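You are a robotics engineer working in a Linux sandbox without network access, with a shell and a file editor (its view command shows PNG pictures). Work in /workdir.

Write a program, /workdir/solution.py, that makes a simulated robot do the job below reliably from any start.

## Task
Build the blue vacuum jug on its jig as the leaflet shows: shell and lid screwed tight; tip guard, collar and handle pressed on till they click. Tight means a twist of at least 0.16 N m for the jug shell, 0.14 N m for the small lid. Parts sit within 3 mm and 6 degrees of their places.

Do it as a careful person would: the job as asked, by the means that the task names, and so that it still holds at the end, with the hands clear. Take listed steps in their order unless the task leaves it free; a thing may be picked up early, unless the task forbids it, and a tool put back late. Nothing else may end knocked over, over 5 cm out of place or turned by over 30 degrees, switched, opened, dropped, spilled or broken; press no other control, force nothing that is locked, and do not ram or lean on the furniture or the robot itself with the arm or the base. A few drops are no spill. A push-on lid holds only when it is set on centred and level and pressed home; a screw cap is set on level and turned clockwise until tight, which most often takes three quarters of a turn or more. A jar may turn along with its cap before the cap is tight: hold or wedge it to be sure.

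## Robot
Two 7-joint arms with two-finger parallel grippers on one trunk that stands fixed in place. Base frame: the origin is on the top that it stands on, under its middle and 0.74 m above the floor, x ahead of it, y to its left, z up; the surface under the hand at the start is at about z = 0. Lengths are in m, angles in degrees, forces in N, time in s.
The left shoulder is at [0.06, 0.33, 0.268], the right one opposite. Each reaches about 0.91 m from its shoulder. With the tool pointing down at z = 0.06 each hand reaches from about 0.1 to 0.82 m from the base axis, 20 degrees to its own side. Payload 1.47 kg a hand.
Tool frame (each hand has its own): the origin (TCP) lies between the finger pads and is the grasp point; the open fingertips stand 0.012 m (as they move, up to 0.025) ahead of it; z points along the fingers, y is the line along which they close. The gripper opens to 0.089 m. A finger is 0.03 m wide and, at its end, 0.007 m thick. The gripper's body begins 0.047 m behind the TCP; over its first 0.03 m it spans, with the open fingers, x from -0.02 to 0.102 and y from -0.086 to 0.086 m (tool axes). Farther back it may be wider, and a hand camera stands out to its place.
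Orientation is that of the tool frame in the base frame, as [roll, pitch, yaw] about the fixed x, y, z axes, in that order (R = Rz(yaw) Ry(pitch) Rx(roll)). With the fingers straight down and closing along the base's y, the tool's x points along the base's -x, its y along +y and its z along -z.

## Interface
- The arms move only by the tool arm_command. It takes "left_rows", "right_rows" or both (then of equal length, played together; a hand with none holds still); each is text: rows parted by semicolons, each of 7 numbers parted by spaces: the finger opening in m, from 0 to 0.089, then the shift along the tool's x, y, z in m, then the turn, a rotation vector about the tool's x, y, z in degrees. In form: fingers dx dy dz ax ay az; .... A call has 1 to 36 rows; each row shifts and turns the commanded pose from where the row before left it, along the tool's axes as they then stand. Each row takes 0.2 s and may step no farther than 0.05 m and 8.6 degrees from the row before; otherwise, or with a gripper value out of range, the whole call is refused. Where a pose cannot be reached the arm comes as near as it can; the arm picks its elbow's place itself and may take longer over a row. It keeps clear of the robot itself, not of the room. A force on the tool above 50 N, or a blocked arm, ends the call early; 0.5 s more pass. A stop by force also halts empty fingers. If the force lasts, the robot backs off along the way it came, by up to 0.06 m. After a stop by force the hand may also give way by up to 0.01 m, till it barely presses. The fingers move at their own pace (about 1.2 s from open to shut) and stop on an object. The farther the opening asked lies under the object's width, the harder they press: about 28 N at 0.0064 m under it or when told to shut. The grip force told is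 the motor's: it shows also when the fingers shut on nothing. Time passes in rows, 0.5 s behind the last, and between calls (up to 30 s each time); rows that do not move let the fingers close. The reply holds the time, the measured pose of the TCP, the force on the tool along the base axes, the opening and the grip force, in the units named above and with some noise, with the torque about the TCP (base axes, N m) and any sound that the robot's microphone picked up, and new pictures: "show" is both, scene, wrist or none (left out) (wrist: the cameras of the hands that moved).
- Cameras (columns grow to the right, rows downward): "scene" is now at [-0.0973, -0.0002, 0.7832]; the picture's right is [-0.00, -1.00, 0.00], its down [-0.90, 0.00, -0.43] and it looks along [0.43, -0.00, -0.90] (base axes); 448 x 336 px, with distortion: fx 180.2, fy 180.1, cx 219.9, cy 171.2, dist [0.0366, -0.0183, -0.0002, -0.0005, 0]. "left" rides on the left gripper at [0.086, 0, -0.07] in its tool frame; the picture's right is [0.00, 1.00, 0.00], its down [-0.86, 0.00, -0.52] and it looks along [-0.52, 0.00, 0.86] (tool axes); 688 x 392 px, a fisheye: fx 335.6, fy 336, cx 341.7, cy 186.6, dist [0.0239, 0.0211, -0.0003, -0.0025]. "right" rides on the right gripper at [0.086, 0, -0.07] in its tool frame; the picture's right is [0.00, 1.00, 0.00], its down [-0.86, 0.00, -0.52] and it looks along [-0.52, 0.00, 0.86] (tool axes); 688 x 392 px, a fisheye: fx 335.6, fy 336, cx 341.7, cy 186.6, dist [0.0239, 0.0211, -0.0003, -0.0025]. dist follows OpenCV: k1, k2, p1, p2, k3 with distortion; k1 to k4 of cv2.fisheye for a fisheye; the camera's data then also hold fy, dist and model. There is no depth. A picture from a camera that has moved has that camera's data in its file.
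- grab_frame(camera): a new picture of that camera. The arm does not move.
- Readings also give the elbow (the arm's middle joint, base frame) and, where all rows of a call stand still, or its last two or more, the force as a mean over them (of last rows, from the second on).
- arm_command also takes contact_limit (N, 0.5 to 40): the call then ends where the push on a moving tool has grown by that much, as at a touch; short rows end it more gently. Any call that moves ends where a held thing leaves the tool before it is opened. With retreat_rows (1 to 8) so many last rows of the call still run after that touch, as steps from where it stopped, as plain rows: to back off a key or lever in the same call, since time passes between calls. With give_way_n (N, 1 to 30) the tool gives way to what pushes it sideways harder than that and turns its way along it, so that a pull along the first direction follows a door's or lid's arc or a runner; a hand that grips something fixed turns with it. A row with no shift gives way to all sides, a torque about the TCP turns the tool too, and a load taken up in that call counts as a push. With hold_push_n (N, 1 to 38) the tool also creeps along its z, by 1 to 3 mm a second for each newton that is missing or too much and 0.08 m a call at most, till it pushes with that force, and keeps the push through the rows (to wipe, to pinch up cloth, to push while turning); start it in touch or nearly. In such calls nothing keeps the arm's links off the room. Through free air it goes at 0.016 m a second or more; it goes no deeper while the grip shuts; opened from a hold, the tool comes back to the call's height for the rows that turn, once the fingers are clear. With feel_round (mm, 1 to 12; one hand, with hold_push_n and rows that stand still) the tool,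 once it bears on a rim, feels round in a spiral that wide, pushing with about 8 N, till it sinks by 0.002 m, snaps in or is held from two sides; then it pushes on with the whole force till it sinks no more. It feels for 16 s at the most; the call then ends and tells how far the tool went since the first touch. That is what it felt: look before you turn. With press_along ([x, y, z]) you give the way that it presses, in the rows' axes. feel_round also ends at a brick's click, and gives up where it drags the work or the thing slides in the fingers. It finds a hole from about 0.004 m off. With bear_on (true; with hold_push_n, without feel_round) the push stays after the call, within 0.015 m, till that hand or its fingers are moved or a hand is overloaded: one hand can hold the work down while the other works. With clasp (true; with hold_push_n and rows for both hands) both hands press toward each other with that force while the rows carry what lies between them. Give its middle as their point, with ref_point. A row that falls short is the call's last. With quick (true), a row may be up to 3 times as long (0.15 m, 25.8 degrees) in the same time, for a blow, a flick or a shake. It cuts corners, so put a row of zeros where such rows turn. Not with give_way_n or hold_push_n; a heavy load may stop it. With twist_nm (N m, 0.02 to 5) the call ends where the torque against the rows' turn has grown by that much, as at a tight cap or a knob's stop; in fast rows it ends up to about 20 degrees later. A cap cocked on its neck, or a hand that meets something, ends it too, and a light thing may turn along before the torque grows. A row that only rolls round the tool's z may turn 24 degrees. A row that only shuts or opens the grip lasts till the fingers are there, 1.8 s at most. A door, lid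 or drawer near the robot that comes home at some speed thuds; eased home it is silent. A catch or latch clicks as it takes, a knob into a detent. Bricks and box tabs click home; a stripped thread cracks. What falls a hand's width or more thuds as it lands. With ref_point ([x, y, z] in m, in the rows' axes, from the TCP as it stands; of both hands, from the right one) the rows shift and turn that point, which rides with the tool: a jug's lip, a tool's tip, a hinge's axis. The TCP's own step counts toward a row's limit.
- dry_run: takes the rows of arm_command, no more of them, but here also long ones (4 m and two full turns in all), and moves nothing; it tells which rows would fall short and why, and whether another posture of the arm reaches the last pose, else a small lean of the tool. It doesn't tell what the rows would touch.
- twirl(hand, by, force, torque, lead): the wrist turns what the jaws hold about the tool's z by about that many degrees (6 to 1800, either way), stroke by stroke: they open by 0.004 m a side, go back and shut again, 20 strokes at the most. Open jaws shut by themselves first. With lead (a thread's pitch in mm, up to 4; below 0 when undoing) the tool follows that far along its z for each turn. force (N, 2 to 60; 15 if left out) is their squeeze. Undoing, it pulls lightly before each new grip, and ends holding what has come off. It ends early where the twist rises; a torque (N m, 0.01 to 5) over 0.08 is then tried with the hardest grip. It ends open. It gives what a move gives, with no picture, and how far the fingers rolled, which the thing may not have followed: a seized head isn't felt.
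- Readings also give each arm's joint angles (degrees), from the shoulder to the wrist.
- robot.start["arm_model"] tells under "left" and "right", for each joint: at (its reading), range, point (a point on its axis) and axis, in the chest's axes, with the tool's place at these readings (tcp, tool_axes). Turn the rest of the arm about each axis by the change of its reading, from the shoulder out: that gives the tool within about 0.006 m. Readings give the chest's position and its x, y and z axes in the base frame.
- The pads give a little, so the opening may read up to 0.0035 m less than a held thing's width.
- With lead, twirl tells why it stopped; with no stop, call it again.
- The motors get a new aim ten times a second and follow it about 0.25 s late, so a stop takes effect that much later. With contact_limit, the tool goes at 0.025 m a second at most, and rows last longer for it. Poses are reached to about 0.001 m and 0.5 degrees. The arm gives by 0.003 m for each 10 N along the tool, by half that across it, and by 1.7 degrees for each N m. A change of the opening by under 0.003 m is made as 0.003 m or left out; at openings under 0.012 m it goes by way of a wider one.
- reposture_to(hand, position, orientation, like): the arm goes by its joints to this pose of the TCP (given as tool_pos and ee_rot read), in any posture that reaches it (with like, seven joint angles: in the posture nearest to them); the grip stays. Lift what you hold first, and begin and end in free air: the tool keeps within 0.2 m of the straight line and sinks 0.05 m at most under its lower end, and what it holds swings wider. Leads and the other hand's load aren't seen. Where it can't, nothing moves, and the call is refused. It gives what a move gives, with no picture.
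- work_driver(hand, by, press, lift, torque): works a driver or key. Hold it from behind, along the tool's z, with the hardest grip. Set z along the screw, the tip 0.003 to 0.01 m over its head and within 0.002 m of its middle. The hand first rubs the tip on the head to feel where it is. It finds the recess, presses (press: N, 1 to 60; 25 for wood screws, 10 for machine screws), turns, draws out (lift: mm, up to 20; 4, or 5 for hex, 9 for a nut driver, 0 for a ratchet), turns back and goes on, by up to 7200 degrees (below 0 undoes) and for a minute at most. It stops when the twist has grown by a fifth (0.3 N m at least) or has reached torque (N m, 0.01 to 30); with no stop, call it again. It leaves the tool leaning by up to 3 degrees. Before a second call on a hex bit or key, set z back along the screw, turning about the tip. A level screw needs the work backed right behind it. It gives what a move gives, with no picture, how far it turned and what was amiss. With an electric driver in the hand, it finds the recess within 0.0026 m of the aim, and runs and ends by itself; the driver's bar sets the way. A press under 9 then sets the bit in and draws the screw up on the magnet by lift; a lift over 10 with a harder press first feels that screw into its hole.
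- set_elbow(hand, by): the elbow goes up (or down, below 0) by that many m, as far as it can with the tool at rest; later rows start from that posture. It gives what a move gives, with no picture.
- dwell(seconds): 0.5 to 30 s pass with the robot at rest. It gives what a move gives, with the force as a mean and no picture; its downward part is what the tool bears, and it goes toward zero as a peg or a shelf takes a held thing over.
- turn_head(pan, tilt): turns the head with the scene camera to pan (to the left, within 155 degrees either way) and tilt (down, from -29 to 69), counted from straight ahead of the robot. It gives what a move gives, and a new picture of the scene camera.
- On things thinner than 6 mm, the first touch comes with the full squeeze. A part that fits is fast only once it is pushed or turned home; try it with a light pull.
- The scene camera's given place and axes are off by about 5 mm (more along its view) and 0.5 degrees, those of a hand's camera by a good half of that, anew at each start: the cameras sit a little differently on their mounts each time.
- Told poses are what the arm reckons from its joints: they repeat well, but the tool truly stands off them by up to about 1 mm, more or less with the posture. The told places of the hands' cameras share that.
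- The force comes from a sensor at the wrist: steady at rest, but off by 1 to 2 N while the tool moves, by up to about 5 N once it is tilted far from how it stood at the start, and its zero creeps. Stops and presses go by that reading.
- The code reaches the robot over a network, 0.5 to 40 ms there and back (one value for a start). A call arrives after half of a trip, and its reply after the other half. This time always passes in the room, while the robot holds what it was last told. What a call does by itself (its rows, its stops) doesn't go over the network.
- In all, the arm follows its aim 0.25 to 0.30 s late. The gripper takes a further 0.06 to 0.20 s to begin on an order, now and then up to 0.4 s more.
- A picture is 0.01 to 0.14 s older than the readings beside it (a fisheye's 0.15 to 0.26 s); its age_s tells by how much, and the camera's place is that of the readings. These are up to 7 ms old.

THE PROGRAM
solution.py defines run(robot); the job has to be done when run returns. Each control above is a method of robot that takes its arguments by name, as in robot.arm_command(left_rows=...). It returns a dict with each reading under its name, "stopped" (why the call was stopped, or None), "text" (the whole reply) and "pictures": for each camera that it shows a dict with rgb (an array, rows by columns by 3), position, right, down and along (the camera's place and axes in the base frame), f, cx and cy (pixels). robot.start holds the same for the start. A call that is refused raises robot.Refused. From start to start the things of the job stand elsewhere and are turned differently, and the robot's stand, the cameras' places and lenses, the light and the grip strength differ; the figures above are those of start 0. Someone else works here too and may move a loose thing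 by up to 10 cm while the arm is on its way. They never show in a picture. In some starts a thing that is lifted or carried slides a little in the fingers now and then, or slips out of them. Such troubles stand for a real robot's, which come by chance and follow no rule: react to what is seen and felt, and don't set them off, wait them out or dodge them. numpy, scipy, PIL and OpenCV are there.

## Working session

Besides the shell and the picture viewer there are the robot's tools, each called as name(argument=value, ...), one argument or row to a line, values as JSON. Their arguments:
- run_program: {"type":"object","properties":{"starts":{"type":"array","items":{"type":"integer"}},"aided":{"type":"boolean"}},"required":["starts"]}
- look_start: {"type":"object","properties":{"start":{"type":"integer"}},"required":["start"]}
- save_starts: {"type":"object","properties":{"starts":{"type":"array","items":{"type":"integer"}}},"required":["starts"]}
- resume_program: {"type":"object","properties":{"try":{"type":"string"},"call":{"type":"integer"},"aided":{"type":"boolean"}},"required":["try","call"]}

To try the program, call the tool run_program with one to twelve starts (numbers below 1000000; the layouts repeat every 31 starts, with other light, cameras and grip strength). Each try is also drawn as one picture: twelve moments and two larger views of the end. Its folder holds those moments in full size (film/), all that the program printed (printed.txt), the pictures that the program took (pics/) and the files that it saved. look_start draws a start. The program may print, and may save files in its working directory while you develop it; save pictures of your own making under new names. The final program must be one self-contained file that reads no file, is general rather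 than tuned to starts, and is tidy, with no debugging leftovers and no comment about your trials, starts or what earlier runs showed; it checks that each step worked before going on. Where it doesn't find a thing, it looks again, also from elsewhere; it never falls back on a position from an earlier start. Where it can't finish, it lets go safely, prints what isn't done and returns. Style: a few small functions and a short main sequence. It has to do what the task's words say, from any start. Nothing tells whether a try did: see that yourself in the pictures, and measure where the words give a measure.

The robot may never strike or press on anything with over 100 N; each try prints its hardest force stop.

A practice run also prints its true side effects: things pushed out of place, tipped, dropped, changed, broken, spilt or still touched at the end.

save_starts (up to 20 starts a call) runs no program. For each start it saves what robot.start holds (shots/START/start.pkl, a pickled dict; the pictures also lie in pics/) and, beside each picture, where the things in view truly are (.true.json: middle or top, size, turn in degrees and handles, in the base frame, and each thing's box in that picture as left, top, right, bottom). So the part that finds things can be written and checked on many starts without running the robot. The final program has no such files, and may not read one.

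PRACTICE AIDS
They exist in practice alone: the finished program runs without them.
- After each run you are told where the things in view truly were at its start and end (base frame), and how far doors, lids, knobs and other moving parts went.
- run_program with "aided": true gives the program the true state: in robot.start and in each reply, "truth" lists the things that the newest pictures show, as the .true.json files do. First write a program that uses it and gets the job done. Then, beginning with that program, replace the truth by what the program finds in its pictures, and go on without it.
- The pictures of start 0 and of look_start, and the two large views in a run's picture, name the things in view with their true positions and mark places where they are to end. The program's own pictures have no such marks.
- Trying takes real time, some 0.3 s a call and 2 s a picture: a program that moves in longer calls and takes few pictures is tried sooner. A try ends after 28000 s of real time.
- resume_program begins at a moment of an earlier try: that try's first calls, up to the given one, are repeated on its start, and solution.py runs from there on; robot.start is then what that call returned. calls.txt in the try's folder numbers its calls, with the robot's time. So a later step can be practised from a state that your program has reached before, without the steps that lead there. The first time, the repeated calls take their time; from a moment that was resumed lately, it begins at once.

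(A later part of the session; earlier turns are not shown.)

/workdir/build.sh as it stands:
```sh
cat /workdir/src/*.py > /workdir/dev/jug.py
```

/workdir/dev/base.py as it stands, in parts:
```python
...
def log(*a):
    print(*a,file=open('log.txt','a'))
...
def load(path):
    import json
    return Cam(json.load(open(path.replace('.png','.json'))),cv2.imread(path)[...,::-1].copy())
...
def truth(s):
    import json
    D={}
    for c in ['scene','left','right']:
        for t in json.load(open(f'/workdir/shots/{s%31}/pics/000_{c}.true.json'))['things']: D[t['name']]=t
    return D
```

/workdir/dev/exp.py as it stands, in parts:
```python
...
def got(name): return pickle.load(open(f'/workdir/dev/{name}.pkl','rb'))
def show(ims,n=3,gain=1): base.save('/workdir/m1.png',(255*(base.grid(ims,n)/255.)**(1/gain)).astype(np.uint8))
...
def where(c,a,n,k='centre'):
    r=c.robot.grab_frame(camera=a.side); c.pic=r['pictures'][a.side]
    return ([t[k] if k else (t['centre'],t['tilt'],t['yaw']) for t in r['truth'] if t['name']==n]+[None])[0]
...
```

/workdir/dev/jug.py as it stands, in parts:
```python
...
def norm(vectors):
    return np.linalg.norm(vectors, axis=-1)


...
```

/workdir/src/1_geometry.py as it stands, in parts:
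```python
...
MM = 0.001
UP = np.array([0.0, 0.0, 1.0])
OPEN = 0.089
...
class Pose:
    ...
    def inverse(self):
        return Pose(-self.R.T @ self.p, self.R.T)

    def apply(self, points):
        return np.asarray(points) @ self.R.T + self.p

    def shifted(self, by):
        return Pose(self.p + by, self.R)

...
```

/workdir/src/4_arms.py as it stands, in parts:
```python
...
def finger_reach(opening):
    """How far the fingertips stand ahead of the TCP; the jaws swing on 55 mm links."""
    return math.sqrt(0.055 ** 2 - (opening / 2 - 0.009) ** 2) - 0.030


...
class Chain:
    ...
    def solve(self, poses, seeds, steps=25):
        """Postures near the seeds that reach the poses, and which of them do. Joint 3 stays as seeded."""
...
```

```bash
cd /workdir
cat > /tmp/v.py <<'E'
import sys; sys.path.insert(0,'/workdir/dev')
from exp import *
A=[];L=[];S=[]
for s in range(31):
    T=truth(s); h=T['jug handle']['centre']; j=np.array([h[0]-0.135,h[1]+0.261])
    for n,t in T.items():
        if n=='leaflet': L.append([*(np.array(t['centre'][:2])-j),t['yaw'],t['centre'][0]])
        else: A.append([*t['centre'][:2],*(np.array(t['centre'][:2])-j),norm(np.array(t['centre'][:2])-j)])
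    st=pickle.load(open(f'shots/{s}/start.pkl','rb')); S.append(st['left_tool_pos']+st['right_tool_pos']+[st['left_joint angles'][6],st['right_joint angles'][6]])
    if s<3: print(st['left_ee_rot'],st['right_ee_rot'],st['pictures']['left'].keys())
for X in (A,L,S): print(np.percentile(X,[0,2,10,50,90,98,100],axis=0).T.round(3))
E
python3 /tmp/v.py
```

```text
[-180.0, 0.0, -179.9] [-180.0, 0.0, -179.9] dict_keys(['position', 'right', 'down', 'along', 'f', 'cx', 'cy', 'fy', 'dist', 'model', 'age_s', 'rgb'])
[-180.0, 0.0, 180.0] [-179.9, 0.0, -179.8] dict_keys(['position', 'right', 'down', 'along', 'f', 'cx', 'cy', 'fy', 'dist', 'model', 'age_s', 'rgb'])
[-180.0, 0.0, 180.0] [180.0, 0.0, 179.9] dict_keys(['position', 'right', 'down', 'along', 'f', 'cx', 'cy', 'fy', 'dist', 'model', 'age_s', 'rgb'])
[[ 0.04   0.087  0.14   0.324  0.424  0.505  0.587]
 [-0.484 -0.4   -0.287  0.066  0.392  0.5    0.657]
 [-0.214 -0.186 -0.138  0.052  0.154  0.248  0.307]
 [-0.485 -0.4   -0.311  0.03   0.347  0.454  0.497]
 [ 0.074  0.112  0.138  0.242  0.403  0.471  0.503]]
[[  0.271   0.277   0.289   0.304   0.304   0.304   0.305]
 [ -0.062  -0.045  -0.006  -0.      0.025   0.064   0.088]
 [-92.    -92.    -91.    -90.    -90.    -88.6   -88.   ]
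 [  0.52    0.528   0.534   0.584   0.584   0.584   0.585]]
[[   0.068    0.083    0.288    0.412    0.468    0.494    0.504]
 [  -0.015    0.018    0.104    0.24     0.616    0.687    0.73 ]
 [   0.24     0.241    0.253    0.3      0.338    0.346    0.346]
 [   0.336    0.346    0.377    0.403    0.486    0.529    0.533]
 [  -0.519   -0.508   -0.344   -0.134    0.001    0.034    0.04 ]
 [   0.244    0.246    0.264    0.311    0.343    0.348    0.349]
 [-157.8   -156.78  -154.4   -139.7    140.7    154.48   156.4  ]
 [-158.    -153.44  -142.9   -139.3   -131.4    147.68   155.3  ]]
```

```bash
cd /workdir; cat >> src/1_geometry.py <<'E'


def nudged(pose, by):
    """The pose shifted (m) and turned (degrees) about its own origin, along and about the outer axes."""
    return Pose(pose.p + by[:3], Rotation.from_rotvec(by[3:], degrees=True).as_matrix() @ pose.R)


def circle(radius, height, count):
    angles = np.arange(count) * 2 * math.pi / count
    return np.column_stack([radius * np.cos(angles), radius * np.sin(angles), np.full(count, height)])


class Shape:
    """A body turned from a section of (radius, height) corners, with blocks and edge lines added; all in mm."""

    CELL, MARGIN = 0.25 * MM, 0.09

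    def __init__(self, section=(), blocks=(), lines=()):
        self.section = np.array(section, float).reshape(-1, 2) * MM
        self.blocks = np.array(blocks, float).reshape(-1, 3, 2) * MM
        strokes = [(np.array(a) * MM, np.array(b) * MM) for line in lines for a, b in zip(line, line[1:])]
        self.marks = [(a + t * (b - a), (b - a) / norm(b - a)) for a, b in strokes for t in self.steps(a, b)]
        self.radius = max([0, *self.section[:, 0], *norm(abs(self.blocks[:, :2]).max(2))])
        self.height = max([0, *self.section[:, 1], *self.blocks[:, 2, 1]])
        if len(self.section):
            cells = np.round((self.section + [0, self.MARGIN]) / self.CELL).astype(np.int32)
            solid = cv2.fillPoly(np.zeros((cells.max(0) + int(self.MARGIN / self.CELL))[::-1], np.uint8), [cells], 1)
            outer, inner = (cv2.distanceTransform(m, cv2.DIST_L2, cv2.DIST_MASK_PRECISE) for m in (1 - solid, solid))
            self.table = (outer - inner) * self.CELL

    @staticmethod
    def steps(a, b):
        count = int(np.clip(norm(b - a) / 0.002, 1, 24))
        return (np.arange(count) + 0.5) / count

    def distance(self, points):
        """Signed distance of points given in the body's own frame."""
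        least = np.full(points.shape[:-1], np.inf)
        if len(self.section):
            cell = np.stack([points[..., 2] + self.MARGIN, norm(points[..., :2])], -1) / self.CELL
            inside = np.clip(cell + 0.5, 0, np.array(self.table.shape) - 1).astype(int)
            least = self.table[inside[..., 0], inside[..., 1]] + np.maximum(0, norm(cell - inside) - 1) * self.CELL
        for block in self.blocks:
            beyond = np.maximum(block[:, 0] - points, points - block[:, 1])
            least = np.minimum(least, norm(np.maximum(beyond, 0)) + np.minimum(beyond.max(-1), 0))
        return least

    def at(self, pose):
        return lambda points: self.distance((points - pose.p) @ pose.R)

    def edges(self, eye):
        """Points and directions of the sharp edges and of the outline as seen from `eye` (own frame)."""
        found = list(self.marks)
        sides = np.roll(self.section, -1, 0) - self.section
        for (r, z), side, before in zip(self.section, sides, np.roll(sides, 1, 0)):
            if r > 0 and side @ before < 0.75 * norm(side) * norm(before):
                found += [(p, np.array([-p[1], p[0], 0]) / r) for p in circle(r, z, int(24 + r / 0.0008))]
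            for t in self.steps(0, side) if side[1] > 0.3 * norm(side) and r > 0 else []:
                radius, height = r + t * side[0], z + t * side[1]
                cosine = (radius + side[0] / side[1] * (eye[2] - height)) / max(norm(eye[:2]), 1e-6)
                for sign in (-1, 1) if abs(cosine) < 1 else ():
                    angle = math.atan2(eye[1], eye[0]) + sign * math.acos(cosine)
                    out = np.array([math.cos(angle), math.sin(angle), 0])
                    found.append((radius * out + height * UP, (side[0] * out + side[1] * UP) / norm(side)))
        return np.array(found).transpose(1, 0, 2)


def hidden(points, eye, solids):
    """Which points have one of the solids between them and the eye."""
    rays = (eye - points) / norm(eye - points)[:, None]
    along = np.minimum(np.geomspace(0.0012, 0.4, 110), norm(eye - points)[:, None] - 0.02)
    samples = points[:, None] + along[..., None] * rays[:, None]
    return np.any([(solid(samples) < -0.5 * MM).any(1) for solid in solids], 0)
E
cat > src/3_vision.py <<'E'


# ---------------------------------------------------------------- seeing

def sample(image, pixels):
    grid = np.asarray(pixels, np.float32).reshape(-1, np.shape(pixels)[-2], 2)
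    return cv2.remap(image, grid, None, cv2.INTER_LINEAR).reshape(*np.shape(pixels)[:-1], -1)


def edge_field(tone, floor):
    """Per pixel: the edge's direction as a doubled-angle vector of length 0 to 1, and its contrast."""
    smooth = cv2.GaussianBlur(tone, (0, 0), 0.7)
    gx, gy = cv2.Sobel(smooth, -1, 1, 0) / 8, cv2.Sobel(smooth, -1, 0, 1) / 8
    power = (gx * gx + gy * gy).sum(2)
    scale = power + max(floor ** 2, 6 * np.median(power[power > 0]))
    return np.dstack([(gx * gx - gy * gy).sum(2) / scale, 2 * (gx * gy).sum(2) / scale, np.sqrt(power)])


def adjust(misfit, count):
    """Robust least squares for `count` unknowns, each in units of its expected spread around zero."""
    x = np.zeros(count)
    for _ in range(6):
        errors = misfit(x)
        J = np.array([misfit(x + 0.01 * step) - errors for step in np.eye(count)]) / 0.01
        weighted = J / (1 + (errors / 0.5) ** 2)
        x -= np.linalg.solve(weighted @ J.T + np.eye(count), weighted @ errors + x)
    return x


class View:
    """A hand camera's picture, with the camera's pose and the solids that are in its way."""

    def __init__(self, picture, mount, blinds):
        axes = np.array([picture[name] for name in ("right", "down", "along")]).T
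        self.told = Pose(picture["position"], Rotation.from_matrix(axes).as_matrix())
        self.pose, self.blinds = self.told @ mount, blinds
        self.focal, self.middle = np.array([picture["f"], picture["fy"]]), np.array([picture["cx"], picture["cy"]])
        self.lens = [*picture["dist"][::-1], 1]
        self.tone = np.log(picture["rgb"].astype(np.float32) + 15)
        self.field = edge_field(self.tone, 0.025)

    def project(self, points, camera=None):
        local = (points - (camera or self.pose).p) @ (camera or self.pose).R
        off = norm(local[..., :2]) + 1e-9
        angle = np.arctan2(off, local[..., 2])
        return local[..., :2] * (angle * np.polyval(self.lens, angle ** 2) / off)[..., None] * self.focal + self.middle

    def covers(self, pixels):
        return ((pixels > 3) & (pixels < np.array(self.tone.shape[1::-1]) - 4)).all(-1)

    def outline(self, shape, pose):
        """The shape's edge points that this picture should show (own frame), and their normals in the picture."""
        points, directions = shape.edges(pose.inverse().apply(self.pose.p))
        pixels = self.project(pose.apply(points))
        along = self.project(pose.apply(points + MM * directions)) - pixels
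        shown = self.covers(pixels) & ~hidden(pose.apply(points), self.pose.p, [shape.at(pose), *self.blinds])
        return points[shown], (along[:, ::-1] * [1, -1] / norm(along)[:, None])[shown]

    def evidence(self, pixels, normals):
        """How clearly an edge with the given normal runs through each pixel (-1 to 1), and its contrast."""
        field_here = sample(self.field, pixels)
        nx, ny = normals[..., 0], normals[..., 1]
        return field_here[..., 0] * (nx * nx - ny * ny) + field_here[..., 1] * 2 * nx * ny, field_here[..., 2]

    def match(self, points, normals, reach):
        """For each edge point, how many pixels along its normal the nearest edge lies (nan beyond `reach`)."""
        offsets = np.arange(-reach - 0.5, reach + 0.6, 0.5)
        clear, contrast = self.evidence(self.project(points)[:, None] + offsets[:, None] * normals[:, None],
                                        normals[:, None])
        before, here, after = contrast[:, :-2], contrast[:, 1:-1], contrast[:, 2:]
        peak = (here > before) & (here >= after) & (clear[:, 1:-1] > 0.3)
        exact = offsets[1:-1] + 0.25 * (before - after) / np.minimum(before - 2 * here + after, -1e-9)
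        nearest = np.where(peak, abs(exact), np.inf).argmin(1)
        return np.where(peak.any(1), exact[np.arange(len(points)), nearest], np.nan)

    def misfit(self, shape, pose, reach):
        """A function that tells how far the edges seen lie from the shape's, for another pose of it or the camera."""
        points, normals = self.outline(shape, pose)
        offsets = self.match(pose.apply(points), normals, reach) if len(points) else np.zeros(0)
        points, normals, offsets = (a[np.isfinite(offsets)] for a in (points, normals, offsets))
        seen = self.project(pose.apply(points)) + offsets[:, None] * normals
        return lambda other, camera=None: ((self.project(other.apply(points), camera) - seen) * normals).sum(1)

    def agreement(self, shape, pose):
        """The share of the shape's edges that the picture shows where they should be, and their number."""
        points, normals = self.outline(shape, pose)
        if len(points) < 20:
            return 0.0, len(points)
        return float((abs(self.match(pose.apply(points), normals, 1.5)) < 1).mean()), len(points)

    def slide(self, shape, pose, shifts):
        """The pose, moved by the one of the shifts that lays the shape's edges best on the picture's."""
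        points, normals = self.outline(shape, pose)
        if not len(points):
            return pose
        scores = self.evidence(self.project(pose.apply(points) + shifts[:, None]), normals)[0].mean(1)
        return pose.shifted(shifts[scores.argmax()])

    def fit(self, shape, pose, play):
        """Fit the pose to the nearest edges; `play` is how far it may shift and turn along each of its six ways."""
        first = pose
        for reach in (3, 2, 1.5):
            misfit = self.misfit(shape, pose, reach)
            done = np.append(pose.p - first.p, Rotation.from_matrix(pose.R @ first.R.T).as_rotvec(degrees=True))
            pose = nudged(first, play * adjust(lambda x: misfit(nudged(first, play * x)), 6))
        return pose
E
sh build.sh; cat >> dev/exp.py <<'E'
def hand_shape(w):
    tip,h=finger_reach(w)/MM,w/2/MM
    return Shape(blocks=[b for s in(-1,1) for b in ([(-16,16),sorted((s*(h+0.5),s*(h+9))),(tip-45,tip+1)],[(-13,13),sorted((s*(h+4),s*(h+18))),(tip-60,tip-7)],[(-17,17),sorted((s*max(h-14,0),s*(h+42))),(-75,tip-42)])]+[[(-36,36),(-57,57),(-150,-45)]])
def mkview(v,mount=Pose([0,0,0]),w=OPEN):
    pic=v[0] if isinstance(v,tuple) else v
    V=View(pic,mount,[]); tool=V.told@Pose(base.CAM_P,Rotation.from_matrix(base.CAM_R).as_matrix()).inverse()
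    V.blinds=[hand_shape(w).at(tool)]; V.rgb=pic['rgb']; V.tool=tool; return V
def overlay(V,shape,pose,n=450,pad=1.15,gain=1.3):
    pts,nr=V.outline(shape,pose); allp=V.project(pose.apply(shape.edges(pose.inverse().apply(V.pose.p))[0]))
    lo,hi=allp.min(0),allp.max(0); m=(lo+hi)/2; s=n/((hi-lo).max()*pad+6)
    im=cv2.warpAffine(V.rgb,np.array([[s,0,n/2-s*m[0]],[0,s,n/2-s*m[1]]]),(n,n),flags=cv2.INTER_CUBIC); im=(255*(im/255.)**(1/gain)).astype(np.uint8)
    if len(pts):
        o=V.match(pose.apply(pts),nr,1.5)
        for p,k in zip((V.project(pose.apply(pts))-m)*s+n/2,o): cv2.circle(im,(int(round(p[0])),int(round(p[1]))),1,(0,255,0) if abs(k)<1 else (255,0,255),-1)
    return im
def grid2(half,step):
    a=np.arange(-half,half+1e-9,step); return np.array([(x,y,0) for x in a for y in a])
FLAT=np.array([0.003,0.003,0,0,0,0]); 
E
cat > /tmp/v.py <<'E'
import sys; sys.path.insert(0,'/workdir/dev')
from exp import *
D=got('show22b'); h=truth(22)['jug handle']['centre']; jig=Pose([h[0]-0.135,h[1]+0.261,0])
def JIG(a=60,zt=12,ri=45,ro=51,zf=15,rh=13.9,zh=17):
    hexa=[(*p[:2],zh) for p in circle(rh,0,6)]
    return Shape([(0,0),(ro,0),(ro,zf),(ri,zf),(ri,zt),(0,zt)],[[(-a,a),(-a,a),(0,zt)]],[[(a,a,zt),(-a,a,zt),(-a,-a,zt),(a,-a,zt),(a,a,zt)],hexa+hexa[:1]])
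J=JIG(); Vs=[mkview(D['jig',k]) for k in range(6)]
ims=[]
for V in Vs:
    t=time.time(); p=V.slide(J,jig,grid2(0.008,0.0005)); p=V.fit(J,p,FLAT); print(p.p,V.agreement(J,p),time.time()-t); ims.append(overlay(V,J,p,600,1.0))
show([ims[0],ims[4]],2)
E
python3 /tmp/v.py
```

```text
[ 0.278  -0.0887  0.    ] (0.5446927374301676, 358) 0.22963833808898926
[ 0.2777 -0.0908  0.    ] (0.49303621169916434, 359) 0.22185802459716797
[ 0.2819 -0.0898  0.    ] (0.47075208913649025, 359) 0.2262122631072998
[ 0.2801 -0.0919  0.    ] (0.5459610027855153, 359) 0.21485137939453125
[ 0.2792 -0.088   0.    ] (0.5029940119760479, 334) 0.21343660354614258
[ 0.2776 -0.0888  0.    ] (0.5333333333333333, 360) 0.2218332290649414
```

View /workdir/m1.png

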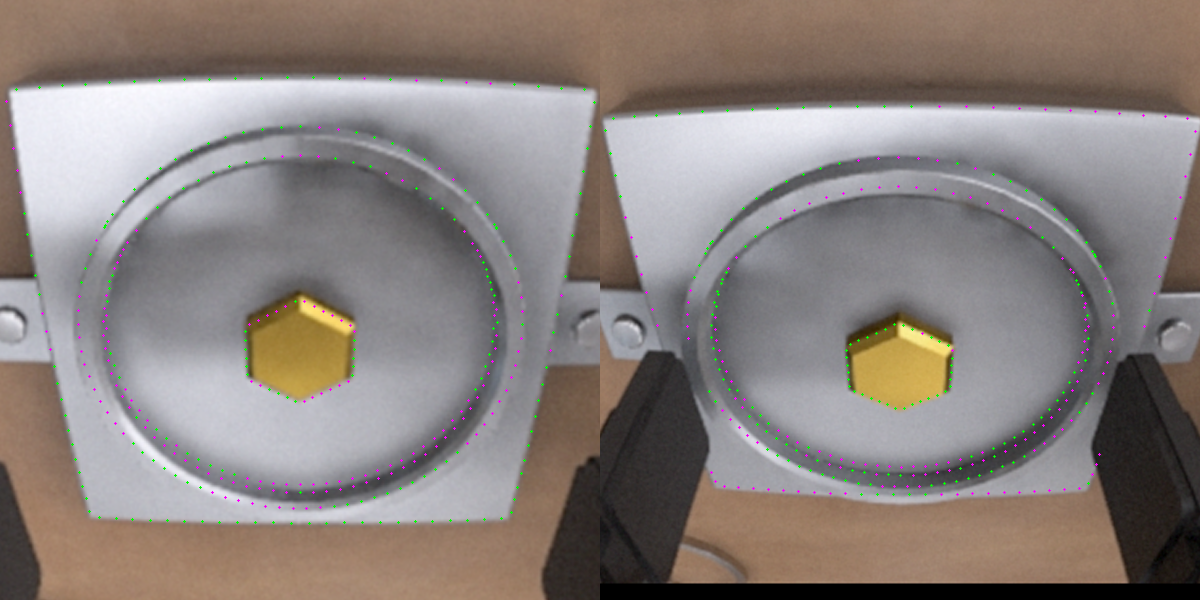

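```bash
cd /workdir && ls && ls src dev && cat build.sh && cat src/1_geometry.py
```

```text
build.sh
dev
m1.png
pics
runs
shots
solution.py
src
start0
tab.py
tab2.py
dev:
__pycache__
asm2.pkl
asm3.pkl
asm4.pkl
asm5.pkl
asm6.pkl
asm7.pkl
asm8.pkl
base.py
close26.pkl
exp.py
hand.pkl
jug.py
kin.py
reach.py
show10.pkl
show22.pkl
show22b.pkl

src:
1_geometry.py
3_vision.py
4_arms.py
cat /workdir/src/*.py > /workdir/dev/jug.py
import itertools
import math
from dataclasses import dataclass, field

import cv2
import numpy as np
from scipy.sparse.csgraph import dijkstra
from scipy.spatial.transform import Rotation

MM = 0.001
UP = np.array([0.0, 0.0, 1.0])
OPEN = 0.089


class Trouble(Exception):
    """A step did not work out; the message says what was seen or felt."""


# ---------------------------------------------------------------- geometry

def turn(axis, degrees):
    return Rotation.from_euler(axis, degrees, degrees=True).as_matrix()


def tool_down(yaw, lean=0.0):
    """Fingers down, camera toward `yaw`; with `lean` the fingers point away from the camera's side."""
    return turn("z", yaw) @ turn("y", lean) @ np.diag([1.0, -1.0, -1.0])


def heading(vector):
    return math.degrees(math.atan2(vector[1], vector[0]))


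def wrap(degrees):
    return (degrees + 180.0) % 360.0 - 180.0


def norm(vectors):
    return np.linalg.norm(vectors, axis=-1)


@dataclass
class Pose:
    p: np.ndarray
    R: np.ndarray = field(default_factory=lambda: np.eye(3))

    def __post_init__(self):
        self.p = np.array(self.p, float)

    def __matmul__(self, other):
        return Pose(self.p + self.R @ other.p, self.R @ other.R)

    def inverse(self):
        return Pose(-self.R.T @ self.p, self.R.T)

    def apply(self, points):
        return np.asarray(points) @ self.R.T + self.p

    def shifted(self, by):
        return Pose(self.p + by, self.R)

    def spun(self, degrees, about):
        """Turned about the vertical through the point `about`."""
        spin = turn("z", degrees)
        return Pose(about + spin @ (self.p - about), spin @ self.R)

    @property
    def yaw(self):
        return heading(self.R[:, 0])

    @property
    def tilt(self):
        return math.degrees(math.acos(np.clip(self.R[2, 2], -1, 1)))


def cylinder(pose, radius, low, high):
    """Distance function of a cylinder along the z axis of `pose`."""
    def distance(points):
        local = (points - pose.p) @ pose.R
        side = np.hypot(local[..., 0], local[..., 1]) - radius
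        end = np.maximum(low - local[..., 2], local[..., 2] - high)
        return np.where((side > 0) & (end > 0), np.hypot(side, end), np.maximum(side, end))
    return distance


def polyhedron(pose, faces):
    """Distance function of the solid behind faces given as (normal x, y, z, offset)."""
    faces = np.array(faces, float)
    return lambda points: ((points - pose.p) @ pose.R @ faces[:, :3].T - faces[:, 3]).max(-1)



def nudged(pose, by):
    """The pose shifted (m) and turned (degrees) about its own origin, along and about the outer axes."""
    return Pose(pose.p + by[:3], Rotation.from_rotvec(by[3:], degrees=True).as_matrix() @ pose.R)


def circle(radius, height, count):
    angles = np.arange(count) * 2 * math.pi / count
    return np.column_stack([radius * np.cos(angles), radius * np.sin(angles), np.full(count, height)])


class Shape:
    """A body turned from a section of (radius, height) corners, with blocks and edge lines added; all in mm."""

    CELL, MARGIN = 0.25 * MM, 0.09

    def __init__(self, section=(), blocks=(), lines=()):
        self.section = np.array(section, float).reshape(-1, 2) * MM
        self.blocks = np.array(blocks, float).reshape(-1, 3, 2) * MM
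        strokes = [(np.array(a) * MM, np.array(b) * MM) for line in lines for a, b in zip(line, line[1:])]
        self.marks = [(a + t * (b - a), (b - a) / norm(b - a)) for a, b in strokes for t in self.steps(a, b)]
        self.radius = max([0, *self.section[:, 0], *norm(abs(self.blocks[:, :2]).max(2))])
        self.height = max([0, *self.section[:, 1], *self.blocks[:, 2, 1]])
        if len(self.section):
            cells = np.round((self.section + [0, self.MARGIN]) / self.CELL).astype(np.int32)
            solid = cv2.fillPoly(np.zeros((cells.max(0) + int(self.MARGIN / self.CELL))[::-1], np.uint8), [cells], 1)
            outer, inner = (cv2.distanceTransform(m, cv2.DIST_L2, cv2.DIST_MASK_PRECISE) for m in (1 - solid, solid))
            self.table = (outer - inner) * self.CELL

    @staticmethod
    def steps(a, b):
        count = int(np.clip(norm(b - a) / 0.002, 1, 24))
        return (np.arange(count) + 0.5) / count

    def distance(self, points):
        """Signed distance of points given in the body's own frame."""
        least = np.full(points.shape[:-1], np.inf)
        if len(self.section):
            cell = np.stack([points[..., 2] + self.MARGIN, norm(points[..., :2])], -1) / self.CELL
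            inside = np.clip(cell + 0.5, 0, np.array(self.table.shape) - 1).astype(int)
            least = self.table[inside[..., 0], inside[..., 1]] + np.maximum(0, norm(cell - inside) - 1) * self.CELL
        for block in self.blocks:
            beyond = np.maximum(block[:, 0] - points, points - block[:, 1])
            least = np.minimum(least, norm(np.maximum(beyond, 0)) + np.minimum(beyond.max(-1), 0))
        return least

    def at(self, pose):
        return lambda points: self.distance((points - pose.p) @ pose.R)

    def edges(self, eye):
        """Points and directions of the sharp edges and of the outline as seen from `eye` (own frame)."""
        found = list(self.marks)
        sides = np.roll(self.section, -1, 0) - self.section
        for (r, z), side, before in zip(self.section, sides, np.roll(sides, 1, 0)):
            if r > 0 and side @ before < 0.75 * norm(side) * norm(before):
                found += [(p, np.array([-p[1], p[0], 0]) / r) for p in circle(r, z, int(24 + r / 0.0008))]
            for t in self.steps(0, side) if side[1] > 0.3 * norm(side) and r > 0 else []:
                radius, height = r + t * side[0], z + t * side[1]
                cosine = (radius + side[0] / side[1] * (eye[2] - height)) / max(norm(eye[:2]), 1e-6)
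                for sign in (-1, 1) if abs(cosine) < 1 else ():
                    angle = math.atan2(eye[1], eye[0]) + sign * math.acos(cosine)
                    out = np.array([math.cos(angle), math.sin(angle), 0])
                    found.append((radius * out + height * UP, (side[0] * out + side[1] * UP) / norm(side)))
        return np.array(found).transpose(1, 0, 2)


def hidden(points, eye, solids):
    """Which points have one of the solids between them and the eye."""
    rays = (eye - points) / norm(eye - points)[:, None]
    along = np.minimum(np.geomspace(0.0012, 0.4, 110), norm(eye - points)[:, None] - 0.02)
    samples = points[:, None] + along[..., None] * rays[:, None]
    return np.any([(solid(samples) < -0.5 * MM).any(1) for solid in solids], 0)
```

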